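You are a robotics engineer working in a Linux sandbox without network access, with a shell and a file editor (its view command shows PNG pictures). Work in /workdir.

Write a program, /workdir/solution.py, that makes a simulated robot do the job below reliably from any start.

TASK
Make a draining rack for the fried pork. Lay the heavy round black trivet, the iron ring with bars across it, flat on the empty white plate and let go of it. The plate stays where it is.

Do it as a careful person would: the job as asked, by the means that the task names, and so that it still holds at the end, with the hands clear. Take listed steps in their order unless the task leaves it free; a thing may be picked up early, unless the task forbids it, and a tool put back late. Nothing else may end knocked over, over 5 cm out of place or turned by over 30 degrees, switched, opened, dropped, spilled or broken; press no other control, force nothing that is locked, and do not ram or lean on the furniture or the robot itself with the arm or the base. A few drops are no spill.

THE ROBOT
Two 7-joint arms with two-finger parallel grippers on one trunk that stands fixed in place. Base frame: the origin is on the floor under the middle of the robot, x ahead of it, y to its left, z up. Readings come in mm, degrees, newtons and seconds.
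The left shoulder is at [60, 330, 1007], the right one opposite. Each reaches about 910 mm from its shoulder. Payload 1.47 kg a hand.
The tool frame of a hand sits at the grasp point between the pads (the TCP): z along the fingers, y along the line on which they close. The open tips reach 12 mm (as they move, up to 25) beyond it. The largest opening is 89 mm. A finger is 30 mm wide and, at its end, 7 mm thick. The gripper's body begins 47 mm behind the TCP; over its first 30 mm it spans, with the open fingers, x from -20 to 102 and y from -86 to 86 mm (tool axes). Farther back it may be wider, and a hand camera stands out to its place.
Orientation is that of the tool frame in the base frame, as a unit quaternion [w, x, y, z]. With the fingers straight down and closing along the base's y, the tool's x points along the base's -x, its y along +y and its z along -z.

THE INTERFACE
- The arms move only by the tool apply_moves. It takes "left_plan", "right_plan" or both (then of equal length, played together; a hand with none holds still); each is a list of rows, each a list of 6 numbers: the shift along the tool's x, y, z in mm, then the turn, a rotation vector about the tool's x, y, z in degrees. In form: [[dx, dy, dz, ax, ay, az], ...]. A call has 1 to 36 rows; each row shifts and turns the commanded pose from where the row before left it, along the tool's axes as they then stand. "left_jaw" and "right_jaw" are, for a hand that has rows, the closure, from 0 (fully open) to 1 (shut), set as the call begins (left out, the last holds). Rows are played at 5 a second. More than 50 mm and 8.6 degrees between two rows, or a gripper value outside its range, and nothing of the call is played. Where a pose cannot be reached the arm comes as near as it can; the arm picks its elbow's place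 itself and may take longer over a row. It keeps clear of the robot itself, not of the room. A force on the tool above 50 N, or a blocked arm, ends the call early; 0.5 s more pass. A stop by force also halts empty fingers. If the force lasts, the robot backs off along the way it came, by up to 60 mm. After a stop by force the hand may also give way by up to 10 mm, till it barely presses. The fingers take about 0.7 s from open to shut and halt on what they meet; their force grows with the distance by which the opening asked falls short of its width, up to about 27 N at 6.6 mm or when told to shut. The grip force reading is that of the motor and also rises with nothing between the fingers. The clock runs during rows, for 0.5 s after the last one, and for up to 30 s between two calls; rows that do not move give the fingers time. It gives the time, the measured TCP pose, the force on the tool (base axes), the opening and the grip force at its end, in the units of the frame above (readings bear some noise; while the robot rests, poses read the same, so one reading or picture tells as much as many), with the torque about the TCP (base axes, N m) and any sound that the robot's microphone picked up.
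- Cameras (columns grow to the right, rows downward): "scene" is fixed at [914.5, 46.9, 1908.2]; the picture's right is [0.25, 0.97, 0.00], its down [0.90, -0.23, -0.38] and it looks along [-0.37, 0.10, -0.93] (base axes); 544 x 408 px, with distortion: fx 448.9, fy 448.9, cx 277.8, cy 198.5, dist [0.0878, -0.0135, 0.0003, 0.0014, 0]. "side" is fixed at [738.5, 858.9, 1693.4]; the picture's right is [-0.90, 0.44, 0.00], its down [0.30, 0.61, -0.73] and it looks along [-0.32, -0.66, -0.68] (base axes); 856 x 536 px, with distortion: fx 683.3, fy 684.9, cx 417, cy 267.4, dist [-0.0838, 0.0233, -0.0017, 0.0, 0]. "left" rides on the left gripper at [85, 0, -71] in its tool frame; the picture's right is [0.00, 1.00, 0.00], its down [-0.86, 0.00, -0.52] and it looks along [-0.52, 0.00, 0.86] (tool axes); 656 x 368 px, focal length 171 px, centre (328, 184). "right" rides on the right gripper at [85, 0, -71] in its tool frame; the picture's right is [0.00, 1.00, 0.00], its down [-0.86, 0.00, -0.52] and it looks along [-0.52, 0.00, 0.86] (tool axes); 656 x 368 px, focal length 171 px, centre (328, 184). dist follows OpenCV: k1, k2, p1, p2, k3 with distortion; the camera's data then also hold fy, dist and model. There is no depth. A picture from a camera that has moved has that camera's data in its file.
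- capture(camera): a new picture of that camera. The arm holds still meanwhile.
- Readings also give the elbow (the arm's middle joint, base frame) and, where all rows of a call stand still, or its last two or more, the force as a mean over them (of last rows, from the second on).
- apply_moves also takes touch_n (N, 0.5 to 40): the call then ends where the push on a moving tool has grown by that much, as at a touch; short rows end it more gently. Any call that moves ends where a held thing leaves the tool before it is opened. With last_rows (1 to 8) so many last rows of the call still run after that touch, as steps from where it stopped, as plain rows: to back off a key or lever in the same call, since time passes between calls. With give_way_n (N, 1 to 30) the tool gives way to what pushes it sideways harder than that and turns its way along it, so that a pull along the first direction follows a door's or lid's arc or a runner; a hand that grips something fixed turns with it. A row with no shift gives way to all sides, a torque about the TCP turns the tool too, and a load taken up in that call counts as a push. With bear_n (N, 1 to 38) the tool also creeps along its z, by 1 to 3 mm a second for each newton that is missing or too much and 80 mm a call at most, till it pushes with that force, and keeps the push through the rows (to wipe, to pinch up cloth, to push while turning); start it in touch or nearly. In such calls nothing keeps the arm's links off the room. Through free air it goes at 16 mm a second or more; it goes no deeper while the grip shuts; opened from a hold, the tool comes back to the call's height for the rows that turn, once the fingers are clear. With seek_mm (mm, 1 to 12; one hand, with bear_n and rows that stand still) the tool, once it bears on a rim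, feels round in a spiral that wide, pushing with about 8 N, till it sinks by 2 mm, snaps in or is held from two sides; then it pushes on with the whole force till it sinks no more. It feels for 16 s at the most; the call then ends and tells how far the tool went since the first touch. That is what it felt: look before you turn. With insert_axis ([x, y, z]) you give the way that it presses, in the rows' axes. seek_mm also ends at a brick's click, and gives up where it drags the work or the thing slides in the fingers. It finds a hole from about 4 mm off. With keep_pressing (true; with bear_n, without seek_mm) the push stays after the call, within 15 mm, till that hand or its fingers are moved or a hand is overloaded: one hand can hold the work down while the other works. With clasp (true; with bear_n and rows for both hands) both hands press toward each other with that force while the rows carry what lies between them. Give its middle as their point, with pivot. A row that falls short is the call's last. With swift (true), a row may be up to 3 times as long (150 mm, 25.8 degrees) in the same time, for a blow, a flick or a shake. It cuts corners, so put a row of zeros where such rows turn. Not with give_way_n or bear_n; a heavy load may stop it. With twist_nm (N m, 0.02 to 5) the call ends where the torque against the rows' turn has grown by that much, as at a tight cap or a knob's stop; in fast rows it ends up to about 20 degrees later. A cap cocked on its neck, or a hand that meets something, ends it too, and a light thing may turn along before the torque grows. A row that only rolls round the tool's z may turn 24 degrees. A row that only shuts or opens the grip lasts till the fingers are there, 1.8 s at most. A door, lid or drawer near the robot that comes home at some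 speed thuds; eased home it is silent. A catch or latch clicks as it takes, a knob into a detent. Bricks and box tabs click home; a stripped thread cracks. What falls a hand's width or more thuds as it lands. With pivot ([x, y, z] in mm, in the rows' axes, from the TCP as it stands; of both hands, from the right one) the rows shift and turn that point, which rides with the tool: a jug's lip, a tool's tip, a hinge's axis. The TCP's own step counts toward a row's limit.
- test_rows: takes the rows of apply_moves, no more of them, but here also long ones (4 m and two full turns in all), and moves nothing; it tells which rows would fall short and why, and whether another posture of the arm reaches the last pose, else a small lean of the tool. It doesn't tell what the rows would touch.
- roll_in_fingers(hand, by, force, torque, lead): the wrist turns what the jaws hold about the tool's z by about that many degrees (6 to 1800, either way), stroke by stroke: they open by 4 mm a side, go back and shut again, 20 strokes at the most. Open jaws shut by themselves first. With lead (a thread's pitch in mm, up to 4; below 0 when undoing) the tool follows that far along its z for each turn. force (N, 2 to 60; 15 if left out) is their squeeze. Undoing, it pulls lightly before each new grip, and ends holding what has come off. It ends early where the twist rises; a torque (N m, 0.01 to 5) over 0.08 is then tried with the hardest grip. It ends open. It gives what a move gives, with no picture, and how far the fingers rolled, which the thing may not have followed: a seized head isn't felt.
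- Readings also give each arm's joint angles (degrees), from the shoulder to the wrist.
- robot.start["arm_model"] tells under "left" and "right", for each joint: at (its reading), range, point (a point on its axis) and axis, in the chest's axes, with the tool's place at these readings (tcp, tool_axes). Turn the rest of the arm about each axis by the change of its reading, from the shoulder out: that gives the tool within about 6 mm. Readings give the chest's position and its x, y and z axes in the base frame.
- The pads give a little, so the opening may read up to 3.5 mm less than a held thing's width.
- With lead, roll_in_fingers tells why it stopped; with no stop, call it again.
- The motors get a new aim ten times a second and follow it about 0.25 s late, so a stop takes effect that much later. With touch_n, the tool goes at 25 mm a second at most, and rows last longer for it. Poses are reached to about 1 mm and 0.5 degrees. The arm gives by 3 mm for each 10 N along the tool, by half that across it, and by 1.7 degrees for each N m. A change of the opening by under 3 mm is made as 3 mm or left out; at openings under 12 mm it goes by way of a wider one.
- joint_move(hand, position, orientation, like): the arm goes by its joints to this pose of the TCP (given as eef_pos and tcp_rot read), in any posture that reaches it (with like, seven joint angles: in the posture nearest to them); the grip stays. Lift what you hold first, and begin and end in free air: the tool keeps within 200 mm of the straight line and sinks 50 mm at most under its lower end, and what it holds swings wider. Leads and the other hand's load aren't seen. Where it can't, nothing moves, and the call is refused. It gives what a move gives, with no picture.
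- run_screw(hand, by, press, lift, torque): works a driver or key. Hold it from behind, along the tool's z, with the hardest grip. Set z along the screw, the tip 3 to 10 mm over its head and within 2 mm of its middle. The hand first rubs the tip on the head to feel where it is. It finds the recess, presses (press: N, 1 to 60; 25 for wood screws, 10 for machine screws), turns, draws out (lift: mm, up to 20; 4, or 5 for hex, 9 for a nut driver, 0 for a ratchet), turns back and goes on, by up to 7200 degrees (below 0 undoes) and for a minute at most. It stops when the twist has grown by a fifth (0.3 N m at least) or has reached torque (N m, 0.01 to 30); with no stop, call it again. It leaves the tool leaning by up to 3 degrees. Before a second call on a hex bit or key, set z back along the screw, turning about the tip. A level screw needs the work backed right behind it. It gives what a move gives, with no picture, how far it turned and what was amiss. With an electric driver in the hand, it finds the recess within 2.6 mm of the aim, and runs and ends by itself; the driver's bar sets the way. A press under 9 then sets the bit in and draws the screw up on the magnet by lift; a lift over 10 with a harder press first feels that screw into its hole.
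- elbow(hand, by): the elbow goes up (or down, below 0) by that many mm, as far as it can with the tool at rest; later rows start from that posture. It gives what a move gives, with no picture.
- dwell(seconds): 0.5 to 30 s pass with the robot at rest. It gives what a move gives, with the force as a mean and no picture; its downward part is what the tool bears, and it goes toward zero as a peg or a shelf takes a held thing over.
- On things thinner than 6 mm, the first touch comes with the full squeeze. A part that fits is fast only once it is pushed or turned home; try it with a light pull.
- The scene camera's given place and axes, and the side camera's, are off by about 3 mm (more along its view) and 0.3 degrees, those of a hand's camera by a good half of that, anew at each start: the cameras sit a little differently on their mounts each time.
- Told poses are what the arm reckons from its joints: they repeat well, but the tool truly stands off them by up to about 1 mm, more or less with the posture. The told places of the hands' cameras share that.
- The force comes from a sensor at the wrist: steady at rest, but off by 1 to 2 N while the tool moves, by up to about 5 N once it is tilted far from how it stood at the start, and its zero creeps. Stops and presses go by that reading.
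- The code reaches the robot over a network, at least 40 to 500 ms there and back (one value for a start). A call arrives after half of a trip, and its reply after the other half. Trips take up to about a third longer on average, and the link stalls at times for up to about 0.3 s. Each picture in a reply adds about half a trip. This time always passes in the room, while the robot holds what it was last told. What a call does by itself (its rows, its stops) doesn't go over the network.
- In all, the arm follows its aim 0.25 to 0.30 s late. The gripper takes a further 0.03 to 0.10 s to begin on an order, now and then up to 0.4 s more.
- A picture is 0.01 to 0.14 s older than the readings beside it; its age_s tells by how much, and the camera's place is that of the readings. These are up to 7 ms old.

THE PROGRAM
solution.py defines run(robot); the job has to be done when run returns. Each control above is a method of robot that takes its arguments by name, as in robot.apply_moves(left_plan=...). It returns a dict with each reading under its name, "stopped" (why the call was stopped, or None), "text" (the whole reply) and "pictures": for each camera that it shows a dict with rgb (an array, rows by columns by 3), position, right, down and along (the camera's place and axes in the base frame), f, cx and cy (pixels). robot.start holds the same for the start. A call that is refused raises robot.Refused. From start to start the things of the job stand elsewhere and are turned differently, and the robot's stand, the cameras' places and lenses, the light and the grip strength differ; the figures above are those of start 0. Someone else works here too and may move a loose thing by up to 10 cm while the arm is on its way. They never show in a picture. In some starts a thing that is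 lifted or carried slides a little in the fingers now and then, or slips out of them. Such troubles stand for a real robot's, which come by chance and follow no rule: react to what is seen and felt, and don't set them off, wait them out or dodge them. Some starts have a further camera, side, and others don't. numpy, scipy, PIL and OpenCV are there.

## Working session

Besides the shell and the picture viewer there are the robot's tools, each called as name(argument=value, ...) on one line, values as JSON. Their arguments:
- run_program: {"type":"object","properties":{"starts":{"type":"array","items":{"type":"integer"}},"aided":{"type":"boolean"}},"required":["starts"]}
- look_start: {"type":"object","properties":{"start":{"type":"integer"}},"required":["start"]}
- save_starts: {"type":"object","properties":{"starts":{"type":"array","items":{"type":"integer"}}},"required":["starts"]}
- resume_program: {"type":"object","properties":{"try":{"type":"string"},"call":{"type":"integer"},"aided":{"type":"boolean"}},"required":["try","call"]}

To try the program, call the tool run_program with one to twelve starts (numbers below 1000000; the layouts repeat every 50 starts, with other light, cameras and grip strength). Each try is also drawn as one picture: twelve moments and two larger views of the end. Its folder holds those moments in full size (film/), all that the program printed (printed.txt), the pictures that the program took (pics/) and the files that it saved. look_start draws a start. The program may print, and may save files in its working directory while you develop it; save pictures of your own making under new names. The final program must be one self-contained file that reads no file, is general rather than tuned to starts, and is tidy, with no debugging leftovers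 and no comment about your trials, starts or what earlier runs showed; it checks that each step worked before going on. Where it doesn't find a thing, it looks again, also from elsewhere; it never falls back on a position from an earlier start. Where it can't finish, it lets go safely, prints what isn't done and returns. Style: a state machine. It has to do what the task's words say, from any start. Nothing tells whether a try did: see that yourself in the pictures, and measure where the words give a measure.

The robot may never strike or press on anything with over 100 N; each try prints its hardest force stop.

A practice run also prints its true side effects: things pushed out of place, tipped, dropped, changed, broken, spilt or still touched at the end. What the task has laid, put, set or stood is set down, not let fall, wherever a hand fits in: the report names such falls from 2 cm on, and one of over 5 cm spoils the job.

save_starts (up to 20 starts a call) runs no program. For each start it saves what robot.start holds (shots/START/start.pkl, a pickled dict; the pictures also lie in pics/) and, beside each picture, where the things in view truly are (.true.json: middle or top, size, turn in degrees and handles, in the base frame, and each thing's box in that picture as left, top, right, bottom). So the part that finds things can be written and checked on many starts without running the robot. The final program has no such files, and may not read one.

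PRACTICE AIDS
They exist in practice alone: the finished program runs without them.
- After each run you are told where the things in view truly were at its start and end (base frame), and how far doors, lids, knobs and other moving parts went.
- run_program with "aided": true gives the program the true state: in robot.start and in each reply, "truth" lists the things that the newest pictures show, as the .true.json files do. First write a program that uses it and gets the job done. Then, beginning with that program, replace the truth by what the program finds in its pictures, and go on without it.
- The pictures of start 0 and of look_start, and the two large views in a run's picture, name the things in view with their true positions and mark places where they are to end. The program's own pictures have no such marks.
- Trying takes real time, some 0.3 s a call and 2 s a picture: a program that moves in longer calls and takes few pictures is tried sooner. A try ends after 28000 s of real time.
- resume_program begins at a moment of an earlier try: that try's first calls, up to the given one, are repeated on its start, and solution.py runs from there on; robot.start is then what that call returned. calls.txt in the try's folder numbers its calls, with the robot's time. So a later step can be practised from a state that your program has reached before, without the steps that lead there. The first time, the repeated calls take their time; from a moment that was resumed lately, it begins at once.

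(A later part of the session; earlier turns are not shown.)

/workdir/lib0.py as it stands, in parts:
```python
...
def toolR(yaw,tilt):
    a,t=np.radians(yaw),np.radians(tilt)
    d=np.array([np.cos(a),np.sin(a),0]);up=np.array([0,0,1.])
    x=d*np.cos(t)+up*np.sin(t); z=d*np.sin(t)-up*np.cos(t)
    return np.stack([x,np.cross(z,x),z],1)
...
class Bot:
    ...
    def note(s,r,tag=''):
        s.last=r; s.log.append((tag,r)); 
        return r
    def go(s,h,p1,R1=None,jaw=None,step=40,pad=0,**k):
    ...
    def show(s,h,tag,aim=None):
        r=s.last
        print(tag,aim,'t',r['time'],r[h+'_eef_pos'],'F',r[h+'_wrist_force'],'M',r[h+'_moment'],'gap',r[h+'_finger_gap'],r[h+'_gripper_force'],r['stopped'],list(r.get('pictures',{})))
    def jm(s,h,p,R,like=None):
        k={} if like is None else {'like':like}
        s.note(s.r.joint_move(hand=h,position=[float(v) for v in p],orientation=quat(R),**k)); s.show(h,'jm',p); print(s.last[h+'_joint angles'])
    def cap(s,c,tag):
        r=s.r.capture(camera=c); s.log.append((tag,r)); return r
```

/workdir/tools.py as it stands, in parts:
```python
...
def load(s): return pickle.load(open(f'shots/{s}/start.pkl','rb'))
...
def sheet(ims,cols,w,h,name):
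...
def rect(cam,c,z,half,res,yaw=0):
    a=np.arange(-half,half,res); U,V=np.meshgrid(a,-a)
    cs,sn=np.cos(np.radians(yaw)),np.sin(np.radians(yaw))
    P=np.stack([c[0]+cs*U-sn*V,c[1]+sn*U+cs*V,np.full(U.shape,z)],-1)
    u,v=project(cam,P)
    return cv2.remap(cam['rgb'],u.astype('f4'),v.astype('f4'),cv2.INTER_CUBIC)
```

run_program(starts=[0], aided=true)

```text
start 0: the program ran to its end; ended at 42 s after 32 calls; force stops 0; side effects: none; picture: runs/003_start0/film.png
truly, at the start (base frame, mm): trivet middle [598.0, 281.0, 859.0], turned 101.0 degrees; side plate middle [638.0, -129.0, 860.0], turned -40.0 degrees
truly, at the end (base frame, mm): trivet middle [598.0, 281.0, 859.0], turned 101.0 degrees; side plate middle [638.0, -129.0, 860.0], turned -40.0 degrees; dial middle [750.0, 250.0, 898.0], turned to 0.0 degrees (shut 0.0, open 355.0); kitchen timer middle [750.0, 250.0, 867.0], turned -90.0 degrees; knotweed stub middle [960.0, 277.0, 872.0], turned 98.0 degrees; thin knotweed offcut middle [943.0, 319.0, 873.0], turned 81.0 degrees; knotweed piece middle [957.0, 314.0, 876.0], turned 74.0 degrees; butt end of the stout knotweed shoot middle [1019.0, 175.0, 878.0], turned 96.0 degrees; knotweed piece middle [983.0, 305.0, 876.0], turned 62.0 degrees; butt end of the slender knotweed shoot middle [1039.0, 177.0, 878.0], turned 95.0 degrees; second length of the stout knotweed shoot middle [1019.0, 250.0, 878.0], turned 82.0 degrees
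truly, parts that move: dial turns from 0 (shut) to 355 (open) degrees: 0 at the start, 0 to 0 on the way, 0 at the end; right pan cupboard door turns from 0 (shut) to 108 (open) degrees: 0 at the start, 0 to 0 on the way, 0 at the end
orce: 0.0
left_joint angles: [-7.4, 37.3, 41.0, 90.3, -26.3, 62.4, -38.7]
left_elbow: [272.0, 322.9, 1216.0]
right_eef_pos: [371.1, -124.5, 1132.4]
right_tcp_rot: [0.0, 0.0, 1.0, 0.0]
right_wrist_force: [-0.2, 0.2, 0.0]
right_moment: [-0.03, -0.02, 0.0]
right_finger_gap: 88.8
right_gripper_force: 0.0
right_joint angles: [55.8, -20.1, -17.4, 108.8, -5.9, 90.5, -140.7]
right_elbow: [43.1, -383.0, 1299.0]
left joints allow a turn about the tool's z of: [150.0, -230.0]
chest position: [0.2, -0.1, 1006.7]
chest axes: [[1.0, 0.0, 0.0], [0.0, 1.0, 0.0], [0.0, 0.0, 1.0]]
stopped in row 8 (left hand): the force on the tool changed by as much as was asked; the commanded pose now lies on the row's line, as far along as the tool got
go [np.float64(608.0), np.float64(81.0), 885] t 33.6 [608.4, 81.3, 885.2] F [-0.1, 0.1, -0.1] M [-0.01, -0.03, -0.01] gap 52.8 0.1 None []
go [np.float64(608.0), np.float64(81.0), 885] t 35.4 [608.0, 80.3, 885.1] F [0.1, 0.1, -0.1] M [-0.01, 0.01, -0.01] gap 88.8 0.0 None []
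go [np.float64(608.0), np.float64(81.0), 850] t 38.8 [608.5, 80.7, 862.3] F [0.1, 0.1, 0.5] M [-0.06, -0.01, 0.01] gap 88.8 0.1 stopped in row 13 (left hand): the force on the tool changed by as much as was asked; the commanded pose now lies on the row's line, as far along as the tool got []
time: 38.8
left_eef_pos: [608.5, 80.7, 862.3]
left_tcp_rot: [-0.001, 0.772, -0.636, -0.001]
left_wrist_force: [0.1, 0.1, 0.5]
left_moment: [-0.06, -0.01, 0.01]
left_finger_gap: 88.8
left_gripper_force: 0.1
left_joint angles: [-6.5, 38.1, 40.1, 90.5, -27.0, 61.5, -38.2]
left_elbow: [275.0, 320.0, 1212.9]
right_eef_pos: [371.1, -124.5, 1132.4]
right_tcp_rot: [0.0, 0.0, 1.0, 0.0]
right_wrist_force: [-0.3, 0.2, 0.0]
right_moment: [-0.04, -0.04, 0.0]
right_finger_gap: 88.8
right_gripper_force: 0.0
right_joint angles: [55.8, -20.1, -17.4, 108.8, -5.9, 90.5, -140.7]
right_elbow: [43.1, -383.0, 1299.0]
left joints allow a turn about the tool's z of: [150.0, -230.0]
chest position: [0.2, -0.1, 1006.7]
chest axes: [[1.0, 0.0, 0.0], [0.0, 1.0, 0.0], [0.0, 0.0, 1.0]]
stopped in row 13 (left hand): the force on the tool changed by as much as was asked; the commanded pose now lies on the row's line, as far along as the tool got
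go [np.float64(608.0), np.float64(81.0), 885] t 40.1 [607.3, 80.8, 885.4] F [-0.1, 0.1, 0.0] M [-0.01, -0.01, 0.01] gap 88.8 0.2 None []
go [np.float64(608.0), np.float64(81.0), 930] t 41.5 [608.0, 81.4, 929.7] F [-0.1, 0.0, -0.1] M [0.0, -0.02, 0.0] gap 88.8 0.0 None []
```

```bash
cd /workdir; ls runs/003_start0 runs/003_start0/pics; grep -v '^right_\|^chest' runs/003_start0/printed.txt | cut -c1-600 | head -75; grep '^go' runs/003_start0/printed.txt | cut -c1-150; cat runs/003_start0/calls.txt | cut -c1-150 | head -12
```

```text
runs/003_start0:
calls.txt
film
film.png
log.pkl
pics
printed.txt
solution.py

runs/003_start0/pics:
000_left.json
000_left.png
000_right.json
000_right.png
000_scene.json
000_scene.png
000_side.json
000_side.png
002_left.json
002_left.png
007_left.json
007_left.png
009_left.json
009_left.png
012_left.json
012_left.png
017_left.json
017_left.png
022_left.json
022_left.png
027_left.json
027_left.png
032_left.json
032_left.png
037_left.json
037_left.png
[{'name': 'trivet', 'centre': [598.0, 281.0, 859.0], 'size': [180.0, 180.0, 18.0], 'yaw': 101.0, 'tilt': 0, 'foot_top_z': [850.0, 868.0]}, {'name': 'side plate', 'centre': [638.0, -129.0, 860.0], 'size': [200.0, 197.0, 20.0], 'yaw': -40.0, 'tilt': 0, 'foot_top_z': [850.0, 870.0]}]
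jm [np.float64(598.0), np.float64(281.0), 1020] t 4.7 [597.7, 280.8, 1019.6] F [-0.1, 0.4, -0.1] M [-0.05, -0.01, 0.01] gap 88.8 0.1 None []
[-34.9, 16.7, 46.9, 93.0, -12.7, 75.7, -65.1]
time: 4.7
left_eef_pos: [597.7, 280.8, 1019.6]
left_tcp_rot: [-0.001, 0.771, -0.637, 0.0]
left_wrist_force: [-0.1, 0.4, -0.1]
left_moment: [-0.05, -0.01, 0.01]
left_finger_gap: 88.8
left_gripper_force: 0.1
left_joint angles: [-34.9, 16.7, 46.9, 93.0, -12.7, 75.7, -65.1]
left_elbow: [178.9, 366.1, 1276.9]
taken ['stopped', 'text', 'taken', 'truth', 'pictures']
{'stopped': None, 'text': 'left hand would fall short: row 2, 3 (row 2: the arm is stretched; short by 58.0 mm and 0.0 degrees; no clear posture reaches the last pose from here)', 'left hand would fall short': 'row 2, 3 (row 2: the arm is stretched; short by 58.0 mm and 0.0 degrees; no clear posture reaches the last pose from here)', 'truth': [{'name': 'trivet', 'centre': [598.0, 281.0, 859.0], 'size': [180.0, 180.0, 18.0], 'yaw': 101.0, 'tilt': 0, 'foot_top_z': [850.0, 868.0]}, {'name': 'side plate', 'centre': [638.0, -129.0, 860.0], 'size': [200.0, 197.0, 20.0], 'yaw': -40.0, 'tilt': 0, 'foo
{'stopped': None, 'text': 'every row is in reach', 'every row is in reach': '', 'truth': [{'name': 'trivet', 'centre': [598.0, 281.0, 859.0], 'size': [180.0, 180.0, 18.0], 'yaw': 101.0, 'tilt': 0, 'foot_top_z': [850.0, 868.0]}, {'name': 'side plate', 'centre': [638.0, -129.0, 860.0], 'size': [200.0, 197.0, 20.0], 'yaw': -40.0, 'tilt': 0, 'foot_top_z': [850.0, 870.0]}, {'name': 'dial', 'centre': [750.0, 250.0, 898.0], 'moves': 'turns', 'axis': [0.0, 0.0, -1.0], 'pivot': [750.0, 250.0, 889.0], 'now': 0.0, 'shut_open': [0.0, 355.0]}, {'name': 'kitchen timer', 'centre': [750.0, 250.0, 867.0], 'siz
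go [np.float64(598.0), np.float64(281.0), 940] t 6.5 [598.1, 280.3, 940.7] F [0.5, 0.0, 0.3] M [0.01, 0.07, 0.0] gap 88.8 0.1 None []
time: 6.5
left_eef_pos: [598.1, 280.3, 940.7]
left_tcp_rot: [-0.001, 0.772, -0.636, -0.001]
left_wrist_force: [0.5, 0.0, 0.3]
left_moment: [0.01, 0.07, 0.0]
left_finger_gap: 88.8
left_gripper_force: 0.1
left_joint angles: [-34.0, 19.7, 44.7, 102.5, -15.4, 64.1, -63.1]
left_elbow: [192.2, 373.9, 1270.0]
left joints allow a turn about the tool's z of: [140.0, -250.0]
go [np.float64(598.0), np.float64(281.0), 905] t 8.5 [597.8, 280.9, 904.6] F [0.1, 0.1, 0.1] M [-0.02, 0.02, 0.0] gap 52.8 0.1 None []
go [np.float64(598.0), np.float64(281.0), 905] t 10.5 [598.2, 281.9, 904.6] F [0.2, 0.2, 0.1] M [-0.03, 0.04, 0.0] gap 12.8 0.1 None []
go [np.float64(608.0), np.float64(81.0), 905] t 12.7 [608.2, 81.6, 905.2] F [0.5, 0.3, 0.1] M [-0.04, 0.07, 0.0] gap 12.8 0.2 None []
go [np.float64(608.0), np.float64(81.0), 885] t 14.4 [607.8, 79.9, 885.4] F [-0.1, 0.0, 0.0] M [-0.01, -0.01, 0.0] gap 0.0 22.0 None []
go [np.float64(608.0), np.float64(81.0), 850] t 16.7 [607.8, 80.5, 874.5] F [-0.2, 0.1, 0.6] M [0.0, 0.01, 0.01] gap 0.0 22.0 stopped in row 8 (left hand): the force on the tool changed by as much as was asked; the commanded pose now lies on the row's line, as far along as the tool got []
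time: 16.7
left_eef_pos: [607.8, 80.5, 874.5]
left_tcp_rot: [0.003, 0.772, -0.636, 0.001]
left_wrist_force: [-0.2, 0.1, 0.6]
left_moment: [0.0, 0.01, 0.01]
left_finger_gap: 0.0
left_gripper_force: 22.0
left_joint angles: [-7.7, 37.5, 41.7, 90.1, -26.7, 62.8, -38.5]
left_elbow: [272.0, 324.1, 1216.0]
left joints allow a turn about the tool's z of: [150.0, -230.0]
stopped in row 8 (left hand): the force on the tool changed by as much as was asked; the commanded pose now lies on the row's line, as far along as the tool got
go [np.float64(608.0), np.float64(81.0), 885] t 17.9 [607.2, 80.8, 884.9] F [0.0, 0.3, 0.0] M [-0.04, 0.0, -0.01] gap 0.0 22.1 None []
go [np.float64(608.0), np.float64(81.0), 885] t 19.7 [608.8, 81.0, 884.8] F [0.2, 0.2, -0.2] M [-0.03, 0.02, 0.0] gap 12.8 0.0 None []
go [np.float64(608.0), np.float64(81.0), 850] t 21.9 [609.0, 81.0, 875.1] F [0.0, 0.3, 0.7] M [-0.01, 0.03, 0.0] gap 12.8 0.0 stopped in row 8 (left hand): the force on the tool changed by as much as was asked; the commanded pose now lies on the row's line, as far along as the tool got []
time: 21.9
left_eef_pos: [609.0, 81.0, 875.1]
left_tcp_rot: [-0.001, 0.772, -0.636, -0.001]
left_wrist_force: [0.0, 0.3, 0.7]
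left_moment: [-0.01, 0.03, 0.0]
left_finger_gap: 12.8
left_gripper_force: 0.0
left_joint angles: [-7.2, 37.5, 41.3, 89.6, -26.9, 63.2, -38.4]
left_elbow: [272.0, 321.9, 1215.0]
left joints allow a turn about the tool's z of: [150.0, -230.0]
stopped in row 8 (left hand): the force on the tool changed by as much as was asked; the commanded pose now lies on the row's line, as far along as the tool got
go [np.float64(608.0), np.float64(81.0), 885] t 23.1 [607.2, 81.5, 884.9] F [-0.3, 0.1, 0.0] M [-0.01, -0.05, 0.0] gap 12.8 0.1 None []
go [np.float64(608.0), np.float64(81.0), 885] t 24.9 [608.5, 80.6, 885.5] F [-0.1, 0.2, -0.1] M [-0.02, -0.02, 0.0] gap 36.0 0.0 None []
go [np.float64(608.0), np.float64(81.0), 850] t 27.0 [608.8, 80.5, 874.5] F [0.0, -0.1, 0.7] M [0.0, -0.01, 0.01] gap 36.0 0.0 stopped in row 7 (left hand): the force on the tool changed by as much as was asked; the commanded pose now lies on the row's line, as far along as the tool got []
time: 27.0
left_eef_pos: [608.8, 80.5, 874.5]
left_tcp_rot: [-0.001, 0.772, -0.636, -0.001]
left_wrist_force: [0.0, -0.1, 0.7]
left_moment: [0.0, -0.01, 0.01]
left_finger_gap: 36.0
left_gripper_force: 0.0
left_joint angles: [-7.0, 37.5, 41.1, 89.7, -26.8, 63.1, -38.5]
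left_elbow: [272.0, 320.8, 1215.0]
left joints allow a turn about the tool's z of: [150.0, -230.0]
stopped in row 7 (left hand): the force on the tool changed by as much as was asked; the commanded pose now lies on the row's line, as far along as the tool got
go [np.float64(608.0), np.float64(81.0), 885] t 28.2 [608.0, 81.1, 885.4] F [0.2, 0.0, 0.0] M [-0.01, 0.01, -0.01] gap 36.0 0.2 None []
go [np.float64(608.0), np.float64(81.0), 885] t 29.9 [607.9, 81.3, 884.3] F [0.2, -0.1, 0.0] M [0.02, 0.02, 0.0] gap 52.8 0.0 None []
go [np.float64(608.0), np.float64(81.0), 850] t 32.3 [607.3, 81.2, 872.5] F [0.0, -0.1, 0.6] M [0.01, 0.0, 0.0] gap 52.8 0.0 stopped in row 8 (left hand): the force on the tool changed by as much as was asked; the commanded pose now lies on the row's line, as far along as the tool got []
time: 32.3
left_eef_pos: [607.3, 81.2, 872.5]
go [np.float64(598.0), np.float64(281.0), 940] t 6.5 [598.1, 280.3, 940.7] F [0.5, 0.0, 0.3] M [0.01, 0.07, 0.0] gap 88.8 0.1 None []
go [np.float64(598.0), np.float64(281.0), 905] t 8.5 [597.8, 280.9, 904.6] F [0.1, 0.1, 0.1] M [-0.02, 0.02, 0.0] gap 52.8 0.1 None []
go [np.float64(598.0), np.float64(281.0), 905] t 10.5 [598.2, 281.9, 904.6] F [0.2, 0.2, 0.1] M [-0.03, 0.04, 0.0] gap 12.8 0.1 None []
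go [np.float64(608.0), np.float64(81.0), 905] t 12.7 [608.2, 81.6, 905.2] F [0.5, 0.3, 0.1] M [-0.04, 0.07, 0.0] gap 12.8 0.2 None []
go [np.float64(608.0), np.float64(81.0), 885] t 14.4 [607.8, 79.9, 885.4] F [-0.1, 0.0, 0.0] M [-0.01, -0.01, 0.0] gap 0.0 22.0 None []
go [np.float64(608.0), np.float64(81.0), 850] t 16.7 [607.8, 80.5, 874.5] F [-0.2, 0.1, 0.6] M [0.0, 0.01, 0.01] gap 0.0 22.0 stopped in row 8 (left h
go [np.float64(608.0), np.float64(81.0), 885] t 17.9 [607.2, 80.8, 884.9] F [0.0, 0.3, 0.0] M [-0.04, 0.0, -0.01] gap 0.0 22.1 None []
go [np.float64(608.0), np.float64(81.0), 885] t 19.7 [608.8, 81.0, 884.8] F [0.2, 0.2, -0.2] M [-0.03, 0.02, 0.0] gap 12.8 0.0 None []
go [np.float64(608.0), np.float64(81.0), 850] t 21.9 [609.0, 81.0, 875.1] F [0.0, 0.3, 0.7] M [-0.01, 0.03, 0.0] gap 12.8 0.0 stopped in row 8 (left h
go [np.float64(608.0), np.float64(81.0), 885] t 23.1 [607.2, 81.5, 884.9] F [-0.3, 0.1, 0.0] M [-0.01, -0.05, 0.0] gap 12.8 0.1 None []
go [np.float64(608.0), np.float64(81.0), 885] t 24.9 [608.5, 80.6, 885.5] F [-0.1, 0.2, -0.1] M [-0.02, -0.02, 0.0] gap 36.0 0.0 None []
go [np.float64(608.0), np.float64(81.0), 850] t 27.0 [608.8, 80.5, 874.5] F [0.0, -0.1, 0.7] M [0.0, -0.01, 0.01] gap 36.0 0.0 stopped in row 7 (left 
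go [np.float64(608.0), np.float64(81.0), 885] t 28.2 [608.0, 81.1, 885.4] F [0.2, 0.0, 0.0] M [-0.01, 0.01, -0.01] gap 36.0 0.2 None []
go [np.float64(608.0), np.float64(81.0), 885] t 29.9 [607.9, 81.3, 884.3] F [0.2, -0.1, 0.0] M [0.02, 0.02, 0.0] gap 52.8 0.0 None []
go [np.float64(608.0), np.float64(81.0), 850] t 32.3 [607.3, 81.2, 872.5] F [0.0, -0.1, 0.6] M [0.01, 0.0, 0.0] gap 52.8 0.0 stopped in row 8 (left ha
go [np.float64(608.0), np.float64(81.0), 885] t 33.6 [608.4, 81.3, 885.2] F [-0.1, 0.1, -0.1] M [-0.01, -0.03, -0.01] gap 52.8 0.1 None []
go [np.float64(608.0), np.float64(81.0), 885] t 35.4 [608.0, 80.3, 885.1] F [0.1, 0.1, -0.1] M [-0.01, 0.01, -0.01] gap 88.8 0.0 None []
go [np.float64(608.0), np.float64(81.0), 850] t 38.8 [608.5, 80.7, 862.3] F [0.1, 0.1, 0.5] M [-0.06, -0.01, 0.01] gap 88.8 0.1 stopped in row 13 (lef
go [np.float64(608.0), np.float64(81.0), 885] t 40.1 [607.3, 80.8, 885.4] F [-0.1, 0.1, 0.0] M [-0.01, -0.01, 0.01] gap 88.8 0.2 None []
go [np.float64(608.0), np.float64(81.0), 930] t 41.5 [608.0, 81.4, 929.7] F [-0.1, 0.0, -0.1] M [0.0, -0.02, 0.0] gap 88.8 0.0 None []
1 4.7 s joint_move
2 4.9 s capture
3 5.1 s test_rows
4 5.3 s test_rows
5 6.5 s apply_moves
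6 6.7 s capture
7 8.5 s apply_moves
8 8.6 s capture
9 10.5 s apply_moves
10 10.6 s capture
11 12.7 s apply_moves
12 14.4 s apply_moves
```

```bash
cd /workdir; python3 -c "
from tools import *
ims=[(n,cv2.imread(f'runs/003_start0/pics/{n}_left.png')[...,::-1]) for n in ['002','007','009','012']]
sheet(ims,2,984,552,'a.png')"
```

```text
(no output)
```

View /workdir/a.png

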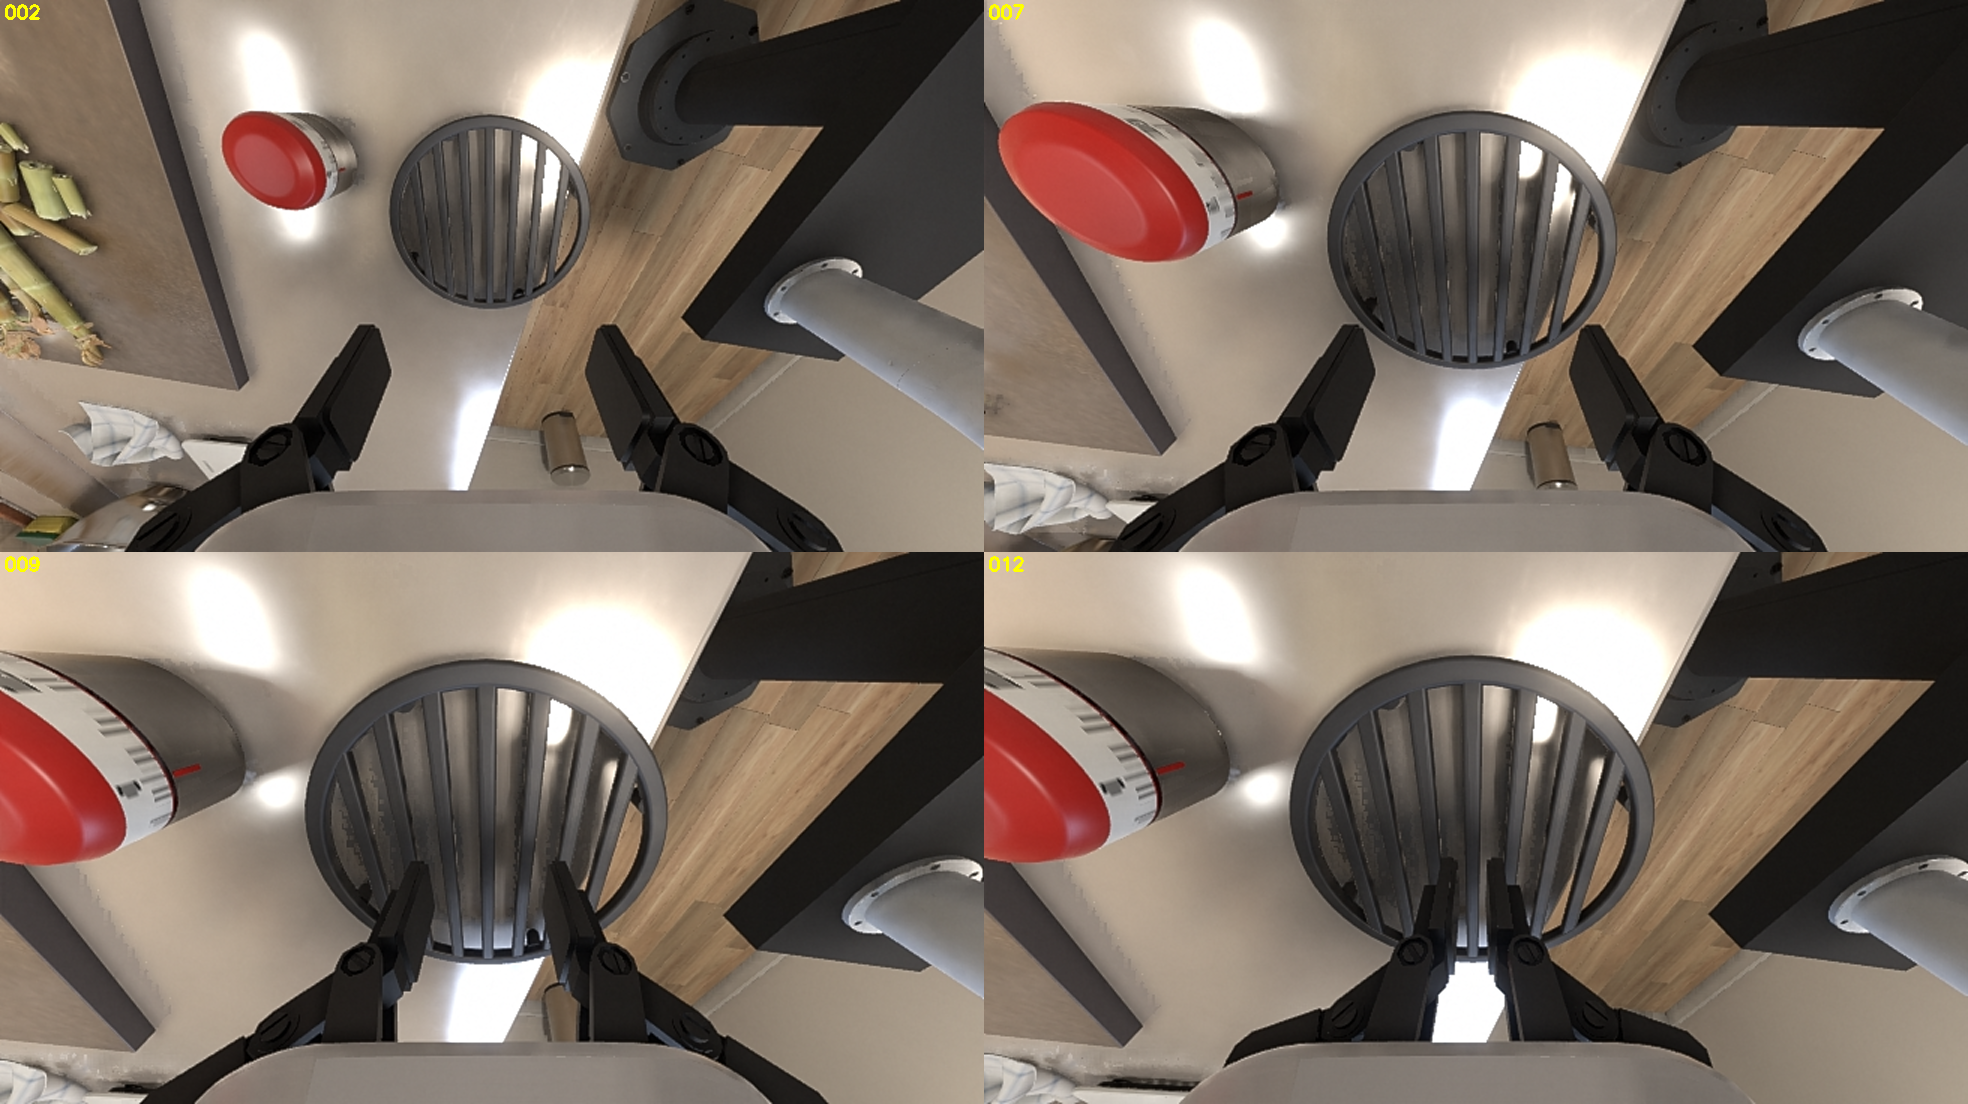

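```bash
cd /workdir; python3 -c "
from tools import *
L=pickle.load(open('runs/003_start0/log.pkl','rb'))
ims=[]
for tag,r in L:
    if tag in('mid','low'):
        cam=r['pictures']['left']
        im=rect(cam,[598,281],868,100,0.22,101).copy()
        for k in range(-90,91,10):
            p=int(round((k+100)/0.22)); cv2.line(im,(p,440),(p,450),(255,255,0),1); cv2.line(im,(440,p),(450,p),(255,255,0),1)
        ims.append((tag,im))
sheet(ims,2,910,910,'a.png')"
cat lib0.py > solution.py; cat >> solution.py <<'E'
def run(robot):
    b=Bot(robot); h='left'
    def tr():
        r=b.cap('scene','s'); t=[t for t in r['truth'] if t['name']=='trivet'][0]; print('   TRUE',t); return t
    T=tr()
    c=np.array(T['centre']); yaw=(T['yaw']+90)%180-90
    R=toolR(yaw,0)
    b.jm(h,[c[0],c[1],1020],R,like=[0,10,0,80,0,70,0])
    for jaw,tilt in ((0.4,0),(0.85,0),(0.4,30),(0.85,30)):
        T=tr(); c=np.array(T['centre']); yaw=(T['yaw']+90)%180-90
        R=toolR(yaw,tilt)
        print('== jaw',jaw,'tilt',tilt)
        t=np.radians(tilt); ext=24.5 if jaw>.5 else 22.5
        drop=ext*np.cos(t)+15*np.sin(t)
        o=np.r_[c[:2],0]-R[:,2]*[1,1,0]*(ext-10)
        at=lambda z:[o[0],o[1],z+drop]
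        b.go(h,at(880),R,jaw=jaw,pad=4)
        b.go(h,at(845),R,step=3,touch_n=3)
        print('tip z',b.last[h+'_eef_pos'][2]-drop)
        b.go(h,at(852),R)
        b.cap(h,'in')
        b.note(robot.apply_moves(left_plan=[[0]*6]*4,left_jaw=1.0)); b.show(h,'shut')
        tr()
        b.go(h,at(882),R,step=6,pad=3)
        tr(); b.cap(h,'up'); b.cap('side','up')
        p=np.array(at(882))
        b.go(h,p+[30,-120,0],R,step=20,pad=2); tr()
        b.go(h,p,R,step=20,pad=2)
        b.note(robot.dwell(seconds=5)); b.show(h,'dwell'); tr()
        b.go(h,at(845),R,step=3,touch_n=4); tr()
        b.note(robot.dwell(seconds=.5)); b.show(h,'dwell')
        b.note(robot.apply_moves(left_plan=[[0]*6]*4,left_jaw=jaw)); b.show(h,'open')
        b.go(h,at(900),R,step=10)
    tr()
    pickle.dump(b.log,open('log.pkl','wb'))
E
```

```text
(no output)
```

run_program(starts=[0], aided=true)

```text
start 0: the program ran to its end; ended at 121 s after 87 calls; force stops 0; side effects: none; picture: runs/004_start0/film.png
truly, at the start (base frame, mm): trivet middle [598.0, 281.0, 859.0], turned 101.0 degrees; side plate middle [638.0, -129.0, 860.0], turned -40.0 degrees
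truly, at the end (base frame, mm): trivet middle [658.0, 291.0, 859.0], turned 102.0 degrees; side plate middle [638.0, -129.0, 860.0], turned -40.0 degrees; dial middle [774.0, 247.0, 898.0], turned to 0.0 degrees (shut 0.0, open 355.0); kitchen timer middle [774.0, 247.0, 867.0], turned -105.0 degrees; thin knotweed offcut middle [943.0, 319.0, 873.0], turned 81.0 degrees; knotweed piece middle [957.0, 314.0, 876.0], turned 74.0 degrees; knotweed stub middle [960.0, 277.0, 872.0], turned 98.0 degrees; knotweed piece middle [974.0, 351.0, 875.0], turned 139.0 degrees; knotweed piece middle [983.0, 305.0, 876.0], turned 62.0 degrees; knotweed piece middle [1005.0, 332.0, 874.0], turned 98.0 degrees; cutting board middle [1005.0, 344.0, 859.0], turned -96.0 degrees; second length of the stout knotweed shoot middle [1019.0, 250.0, 878.0], turned 82.0 degrees; third length of the stout knotweed shoot middle [1026.0, 303.0, 878.0], turned 85.0 degrees; fourth length of the stout knotweed shoot middle [1029.0, 353.0, 878.0], turned 88.0 degrees; butt end of the stout knotweed shoot middle [1019.0, 175.0, 878.0], turned 96.0 degrees; fifth length of the stout knotweed shoot middle [1028.0, 400.0, 877.0], turned 95.0 degrees
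truly, parts that move: dial turns from 0 (shut) to 355 (open) degrees: 0 at the start, 0 to 0 on the way, 0 at the end
64(880.7176223927188)] t 97.0 [652.1, 294.9, 896.9] F [-8.2, 1.3, 26.4] M [0.02, 0.39, -0.03] gap 13.7 2.6 None []
shut None t 99.6 [653.0, 293.7, 896.4] F [-6.0, -0.2, 23.7] M [-0.06, 0.1, 0.02] gap 0.0 21.1 None []
   TRUE {'name': 'trivet', 'centre': [661.0, 289.0, 859.0], 'size': [180.0, 180.0, 18.0], 'yaw': 102.0, 'tilt': 0, 'foot_top_z': [850.0, 868.0]}
go [np.float64(650.4926402415713), np.float64(295.0915701053201), np.float64(910.7176223927188)] t 101.8 [648.1, 296.8, 896.6] F [0.0, -0.5, -0.4] M [-0.04, -0.11, 0.01] gap 0.0 22.3 stopped in row 5 (left hand): the held thing left the tool; the commanded pose is now the measured one []
   TRUE {'name': 'trivet', 'centre': [658.0, 291.0, 859.0], 'size': [180.0, 180.0, 18.0], 'yaw': 102.0, 'tilt': 0, 'foot_top_z': [850.0, 868.0]}
go [680.49264024 175.09157011 910.71762239] t 105.2 [680.8, 174.9, 910.1] F [-0.3, 0.0, -0.9] M [-0.04, -0.09, 0.01] gap 0.0 22.0 None []
   TRUE {'name': 'trivet', 'centre': [658.0, 291.0, 859.0], 'size': [180.0, 180.0, 18.0], 'yaw': 102.0, 'tilt': 0, 'foot_top_z': [850.0, 868.0]}
go [650.49264024 295.09157011 910.71762239] t 108.1 [650.9, 295.4, 910.5] F [-0.1, -0.2, -0.9] M [-0.02, -0.07, 0.0] gap 0.0 22.3 None []
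dwell None t 113.7 [651.0, 295.4, 910.5] F [-0.3, -0.1, -1.1] M [-0.05, -0.1, 0.02] gap 0.0 22.0 None []
   TRUE {'name': 'trivet', 'centre': [658.0, 291.0, 859.0], 'size': [180.0, 180.0, 18.0], 'yaw': 102.0, 'tilt': 0, 'foot_top_z': [850.0, 868.0]}
go [np.float64(650.4926402415713), np.float64(295.0915701053201), np.float64(873.7176223927188)] t 116.2 [651.0, 294.6, 896.5] F [-0.2, 0.0, -0.6] M [-0.05, -0.1, 0.02] gap 0.0 21.5 stopped in row 7 (left hand): the force on the tool changed by as much as was asked; the commanded pose now lies on the row's line, as far along as the tool got []
   TRUE {'name': 'trivet', 'centre': [658.0, 291.0, 859.0], 'size': [180.0, 180.0, 18.0], 'yaw': 102.0, 'tilt': 0, 'foot_top_z': [850.0, 868.0]}
dwell None t 117.6 [651.0, 294.6, 896.5] F [-0.3, -0.3, -0.7] M [-0.01, -0.08, 0.03] gap 0.0 21.8 None []
open None t 119.4 [651.2, 294.8, 897.1] F [0.9, 0.0, 1.1] M [-0.04, -0.1, 0.01] gap 12.8 0.0 None []
go [np.float64(650.4926402415713), np.float64(295.0915701053201), np.float64(928.7176223927188)] t 120.9 [650.2, 294.8, 928.0] F [-0.1, 0.0, -1.1] M [-0.06, -0.07, 0.0] gap 12.8 0.0 None []
   TRUE {'name': 'trivet', 'centre': [658.0, 291.0, 859.0], 'size': [180.0, 180.0, 18.0], 'yaw': 102.0, 'tilt': 0, 'foot_top_z': [850.0, 868.0]}
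```

View /workdir/a.png

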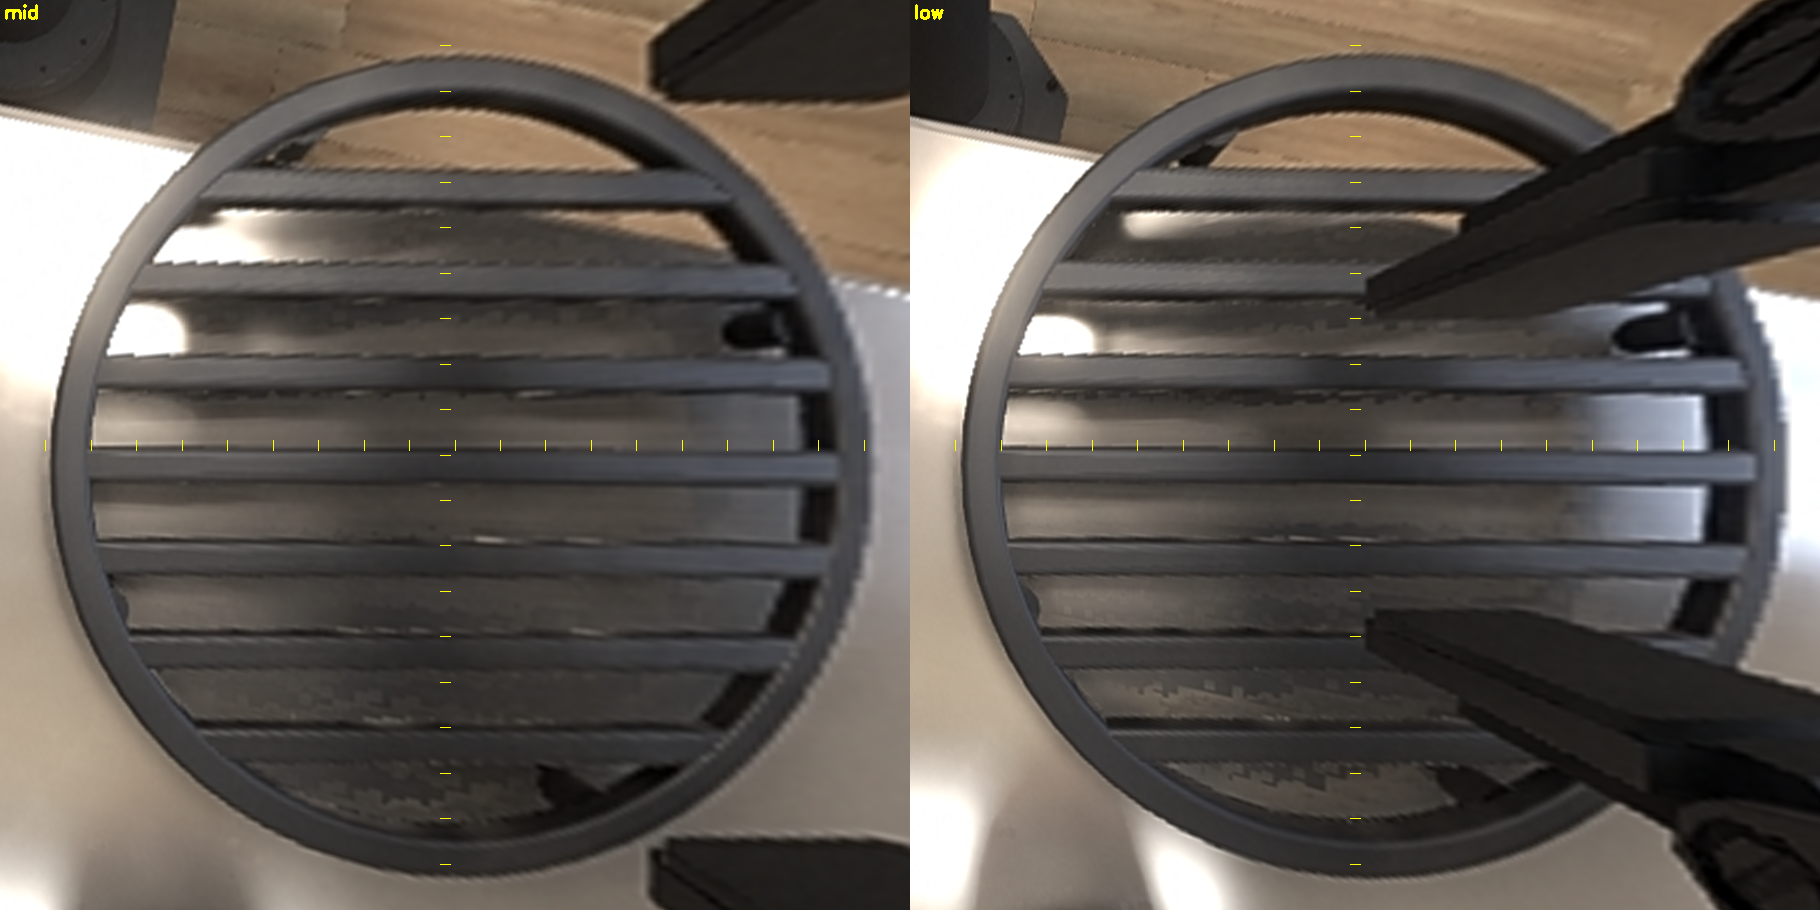

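```bash
cd /workdir; sed -e 's/np.float64(\([-0-9]*\.[0-9]\)[0-9]*)/\1/g' -e "s/'name': 'trivet', //; s/'size': \[180.0, 180.0, 18.0\], //" -e 's/; the commanded.*//' runs/004_start0/printed.txt | cut -c1-190
```

```text
   TRUE {'centre': [598.0, 281.0, 859.0], 'yaw': 101.0, 'tilt': 0, 'foot_top_z': [850.0, 868.0]}
jm [598.0, 281.0, 1020] t 5.0 [598.3, 280.9, 1020.5] F [0.0, -0.1, -0.1] M [0.01, 0.01, 0.0] gap 88.8 0.1 None []
[-34.4, 17.0, 46.5, 92.3, -12.7, 76.3, -65.1]
   TRUE {'centre': [598.0, 281.0, 859.0], 'yaw': 101.0, 'tilt': 0, 'foot_top_z': [850.0, 868.0]}
== jaw 0.4 tilt 0
go [598.0, 281.0, 902.5] t 7.4 [597.3, 280.3, 901.9] F [0.0, 0.1, -0.2] M [-0.02, 0.0, 0.0] gap 52.8 0.1 None []
go [598.0, 281.0, 867.5] t 9.2 [597.8, 281.4, 890.6] F [0.3, -0.2, 0.6] M [-0.01, 0.03, 0.01] gap 52.8 0.0 stopped in row 6 (left hand): the force on the tool changed by as much as was asked
tip z 868.1
go [598.0, 281.0, 874.5] t 10.8 [601.0, 281.6, 889.7] F [-3.6, 4.7, 21.2] M [-0.08, 0.36, -0.14] gap 55.2 0.1 None []
shut None t 12.4 [603.8, 278.1, 892.5] F [0.2, 0.0, -0.2] M [-0.01, 0.02, -0.01] gap 0.0 22.0 stopped in row 1 (left hand): the held thing left the tool
   TRUE {'centre': [627.0, 283.0, 859.0], 'yaw': 101.0, 'tilt': 0, 'foot_top_z': [850.0, 868.0]}
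go [598.0, 281.0, 904.5] t 14.7 [598.0, 280.9, 904.5] F [0.2, 0.0, -0.2] M [-0.01, 0.03, 0.0] gap 0.0 22.5 None []
   TRUE {'centre': [627.0, 283.0, 859.0], 'yaw': 101.0, 'tilt': 0, 'foot_top_z': [850.0, 868.0]}
go [628.  161.  904.5] t 18.0 [628.7, 161.3, 904.6] F [-0.1, 0.3, 0.0] M [-0.05, -0.02, -0.01] gap 0.0 21.9 None []
   TRUE {'centre': [627.0, 283.0, 859.0], 'yaw': 101.0, 'tilt': 0, 'foot_top_z': [850.0, 868.0]}
go [598.  281.  904.5] t 20.8 [597.8, 281.0, 904.4] F [0.0, 0.2, 0.0] M [-0.03, 0.0, 0.0] gap 0.0 21.5 None []
dwell None t 26.5 [597.9, 281.0, 904.3] F [0.1, 0.2, -0.1] M [-0.03, 0.01, 0.0] gap 0.0 21.8 None []
   TRUE {'centre': [627.0, 283.0, 859.0], 'yaw': 101.0, 'tilt': 0, 'foot_top_z': [850.0, 868.0]}
go [598.0, 281.0, 867.5] t 28.8 [598.6, 281.6, 892.2] F [-0.3, 0.1, 0.8] M [0.02, 0.02, 0.0] gap 0.0 21.8 stopped in row 7 (left hand): the force on the tool changed by as much as was asked
   TRUE {'centre': [627.0, 283.0, 859.0], 'yaw': 101.0, 'tilt': 0, 'foot_top_z': [850.0, 868.0]}
dwell None t 30.3 [597.3, 280.9, 892.2] F [0.2, 0.0, 0.3] M [0.01, 0.02, 0.0] gap 0.0 21.9 None []
open None t 32.2 [597.7, 281.9, 892.3] F [0.1, 0.0, 0.0] M [0.0, 0.0, 0.0] gap 52.8 0.0 None []
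go [598.0, 281.0, 922.5] t 33.9 [597.6, 280.4, 922.6] F [0.0, 0.1, 0.0] M [0.0, -0.02, -0.01] gap 52.8 0.1 None []
   TRUE {'centre': [627.0, 283.0, 859.0], 'yaw': 101.0, 'tilt': 0, 'foot_top_z': [850.0, 868.0]}
== jaw 0.85 tilt 0
go [627.0, 283.0, 904.5] t 35.9 [627.7, 282.7, 904.3] F [-0.1, -0.1, 0.1] M [0.01, -0.01, 0.0] gap 12.8 0.1 None []
go [627.0, 283.0, 869.5] t 37.8 [627.4, 282.6, 893.1] F [-0.1, 0.2, 0.8] M [-0.01, 0.02, 0.0] gap 12.8 0.0 stopped in row 6 (left hand): the force on the tool changed by as much as was asked
tip z 868.6
go [627.0, 283.0, 876.5] t 38.7 [629.2, 281.9, 893.2] F [-6.7, 1.8, 24.4] M [-0.08, 0.42, -0.02] gap 13.9 1.8 None []
shut None t 41.0 [630.7, 280.6, 892.1] F [-2.7, 0.1, 22.6] M [-0.07, 0.09, 0.0] gap 0.0 21.5 None []
   TRUE {'centre': [637.0, 283.0, 859.0], 'yaw': 101.0, 'tilt': 0, 'foot_top_z': [850.0, 868.0]}
go [627.0, 283.0, 906.5] t 42.7 [623.7, 284.6, 892.4] F [1.0, -0.6, 2.2] M [-0.06, -0.03, 0.0] gap 0.0 21.7 stopped in row 5 (left hand): the held thing left the tool
   TRUE {'centre': [633.0, 286.0, 859.0], 'yaw': 101.0, 'tilt': 0, 'foot_top_z': [850.0, 868.0]}
go [657.  163.  906.5] t 46.0 [657.7, 163.1, 906.0] F [0.1, 0.1, 0.0] M [0.0, 0.01, -0.01] gap 0.0 22.6 None []
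   TRUE {'centre': [633.0, 286.0, 859.0], 'yaw': 101.0, 'tilt': 0, 'foot_top_z': [850.0, 868.0]}
go [627.  283.  906.5] t 48.9 [626.8, 283.2, 907.2] F [0.3, 0.1, 0.0] M [0.0, 0.03, -0.01] gap 0.0 21.9 None []
dwell None t 54.5 [626.8, 283.2, 907.1] F [0.2, 0.1, 0.0] M [0.0, 0.01, 0.0] gap 0.0 21.4 None []
   TRUE {'centre': [633.0, 286.0, 859.0], 'yaw': 101.0, 'tilt': 0, 'foot_top_z': [850.0, 868.0]}
go [627.0, 283.0, 869.5] t 56.9 [627.6, 283.2, 892.5] F [0.1, 0.1, 0.0] M [-0.01, 0.0, 0.0] gap 0.0 22.3 stopped in row 7 (left hand): the force on the tool changed by as much as was asked
   TRUE {'centre': [633.0, 286.0, 859.0], 'yaw': 101.0, 'tilt': 0, 'foot_top_z': [850.0, 868.0]}
dwell None t 58.4 [627.6, 283.3, 892.6] F [0.0, 0.3, -0.1] M [-0.05, -0.01, 0.0] gap 0.0 21.7 None []
open None t 60.4 [627.1, 283.6, 893.0] F [-0.3, 0.5, 2.4] M [-0.07, 0.03, -0.01] gap 12.8 0.3 None []
go [627.0, 283.0, 924.5] t 61.9 [626.8, 283.0, 924.0] F [-0.1, 0.3, -0.2] M [-0.04, -0.02, -0.01] gap 12.8 0.1 None []
   TRUE {'centre': [633.0, 286.0, 859.0], 'yaw': 101.0, 'tilt': 0, 'foot_top_z': [850.0, 868.0]}
== jaw 0.4 tilt 30
go [631.8, 292.1, 906.9] t 64.8 [631.4, 291.8, 907.1] F [-0.3, 0.1, -0.8] M [-0.06, -0.08, 0.01] gap 52.8 0.1 None []
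go [631.8, 292.1, 871.9] t 66.8 [632.3, 292.5, 894.8] F [-0.4, 0.2, -0.4] M [-0.09, -0.07, 0.01] gap 52.8 0.3 stopped in row 7 (left hand): the force on the tool changed by as much as was as
tip z 867.8144284148501
go [631.8, 292.1, 878.9] t 68.4 [634.5, 292.0, 893.1] F [-3.9, 0.5, 22.1] M [-0.07, 0.27, 0.0] gap 60.0 5.9 None []
shut None t 70.8 [637.2, 292.6, 896.6] F [-1.9, 0.1, 2.1] M [-0.02, 0.01, 0.0] gap 0.0 19.3 stopped in row 1 (left hand): the held thing left the tool
   TRUE {'centre': [652.0, 288.0, 859.0], 'yaw': 102.0, 'tilt': 0, 'foot_top_z': [850.0, 868.0]}
go [631.8, 292.1, 908.9] t 73.0 [631.8, 292.4, 908.5] F [-0.6, 0.0, -1.0] M [-0.06, -0.12, 0.03] gap 0.0 19.9 None []
   TRUE {'centre': [652.0, 288.0, 859.0], 'yaw': 102.0, 'tilt': 0, 'foot_top_z': [850.0, 868.0]}
go [661.80744378 172.1351699  908.98557159] t 76.4 [662.1, 171.1, 909.3] F [-0.2, 0.1, -0.8] M [-0.05, -0.07, 0.0] gap 0.0 19.3 None []
   TRUE {'centre': [652.0, 288.0, 859.0], 'yaw': 102.0, 'tilt': 0, 'foot_top_z': [850.0, 868.0]}
go [631.80744378 292.1351699  908.98557159] t 79.2 [631.7, 292.6, 909.2] F [-0.3, 0.0, -0.9] M [-0.04, -0.08, 0.02] gap 0.0 19.3 None []
dwell None t 84.9 [631.8, 292.5, 909.1] F [-0.4, 0.0, -0.9] M [-0.05, -0.11, 0.02] gap 0.0 20.2 None []
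   TRUE {'centre': [652.0, 288.0, 859.0], 'yaw': 102.0, 'tilt': 0, 'foot_top_z': [850.0, 868.0]}
go [631.8, 292.1, 871.9] t 87.1 [632.0, 291.9, 896.4] F [-0.1, 0.0, -0.3] M [-0.04, -0.11, 0.03] gap 0.0 19.4 stopped in row 7 (left hand): the force on the tool changed by as much as was as
   TRUE {'centre': [652.0, 288.0, 859.0], 'yaw': 102.0, 'tilt': 0, 'foot_top_z': [850.0, 868.0]}
dwell None t 88.6 [632.0, 291.9, 896.4] F [-0.6, -0.1, -0.7] M [-0.04, -0.11, 0.04] gap 0.0 19.3 None []
open None t 90.5 [632.0, 292.2, 896.4] F [-0.4, -0.4, -0.8] M [0.01, -0.09, 0.02] gap 52.8 0.1 None []
go [631.8, 292.1, 926.9] t 92.1 [631.9, 292.6, 926.8] F [0.0, 0.4, -1.2] M [-0.11, -0.06, -0.01] gap 52.8 0.1 None []
   TRUE {'centre': [652.0, 288.0, 859.0], 'yaw': 102.0, 'tilt': 0, 'foot_top_z': [850.0, 868.0]}
== jaw 0.85 tilt 30
go [650.4, 295.0, 908.7] t 94.1 [650.5, 294.8, 908.5] F [-0.3, -0.1, -1.0] M [-0.05, -0.1, 0.01] gap 12.8 0.0 None []
go [650.4, 295.0, 873.7] t 96.0 [650.6, 295.3, 897.3] F [-0.6, -0.3, -0.2] M [-0.03, -0.12, 0.02] gap 12.8 0.3 stopped in row 6 (left hand): the force on the tool changed by as much as was a
tip z 868.5823776072812
go [650.4, 295.0, 880.7] t 97.0 [652.1, 294.9, 896.9] F [-8.2, 1.3, 26.4] M [0.02, 0.39, -0.03] gap 13.7 2.6 None []
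shut None t 99.6 [653.0, 293.7, 896.4] F [-6.0, -0.2, 23.7] M [-0.06, 0.1, 0.02] gap 0.0 21.1 None []
   TRUE {'centre': [661.0, 289.0, 859.0], 'yaw': 102.0, 'tilt': 0, 'foot_top_z': [850.0, 868.0]}
go [650.4, 295.0, 910.7] t 101.8 [648.1, 296.8, 896.6] F [0.0, -0.5, -0.4] M [-0.04, -0.11, 0.01] gap 0.0 22.3 stopped in row 5 (left hand): the held thing left the tool
   TRUE {'centre': [658.0, 291.0, 859.0], 'yaw': 102.0, 'tilt': 0, 'foot_top_z': [850.0, 868.0]}
go [680.49264024 175.09157011 910.71762239] t 105.2 [680.8, 174.9, 910.1] F [-0.3, 0.0, -0.9] M [-0.04, -0.09, 0.01] gap 0.0 22.0 None []
   TRUE {'centre': [658.0, 291.0, 859.0], 'yaw': 102.0, 'tilt': 0, 'foot_top_z': [850.0, 868.0]}
go [650.49264024 295.09157011 910.71762239] t 108.1 [650.9, 295.4, 910.5] F [-0.1, -0.2, -0.9] M [-0.02, -0.07, 0.0] gap 0.0 22.3 None []
dwell None t 113.7 [651.0, 295.4, 910.5] F [-0.3, -0.1, -1.1] M [-0.05, -0.1, 0.02] gap 0.0 22.0 None []
   TRUE {'centre': [658.0, 291.0, 859.0], 'yaw': 102.0, 'tilt': 0, 'foot_top_z': [850.0, 868.0]}
go [650.4, 295.0, 873.7] t 116.2 [651.0, 294.6, 896.5] F [-0.2, 0.0, -0.6] M [-0.05, -0.1, 0.02] gap 0.0 21.5 stopped in row 7 (left hand): the force on the tool changed by as much as was as
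   TRUE {'centre': [658.0, 291.0, 859.0], 'yaw': 102.0, 'tilt': 0, 'foot_top_z': [850.0, 868.0]}
dwell None t 117.6 [651.0, 294.6, 896.5] F [-0.3, -0.3, -0.7] M [-0.01, -0.08, 0.03] gap 0.0 21.8 None []
open None t 119.4 [651.2, 294.8, 897.1] F [0.9, 0.0, 1.1] M [-0.04, -0.1, 0.01] gap 12.8 0.0 None []
go [650.4, 295.0, 928.7] t 120.9 [650.2, 294.8, 928.0] F [-0.1, 0.0, -1.1] M [-0.06, -0.07, 0.0] gap 12.8 0.0 None []
   TRUE {'centre': [658.0, 291.0, 859.0], 'yaw': 102.0, 'tilt': 0, 'foot_top_z': [850.0, 868.0]}
```

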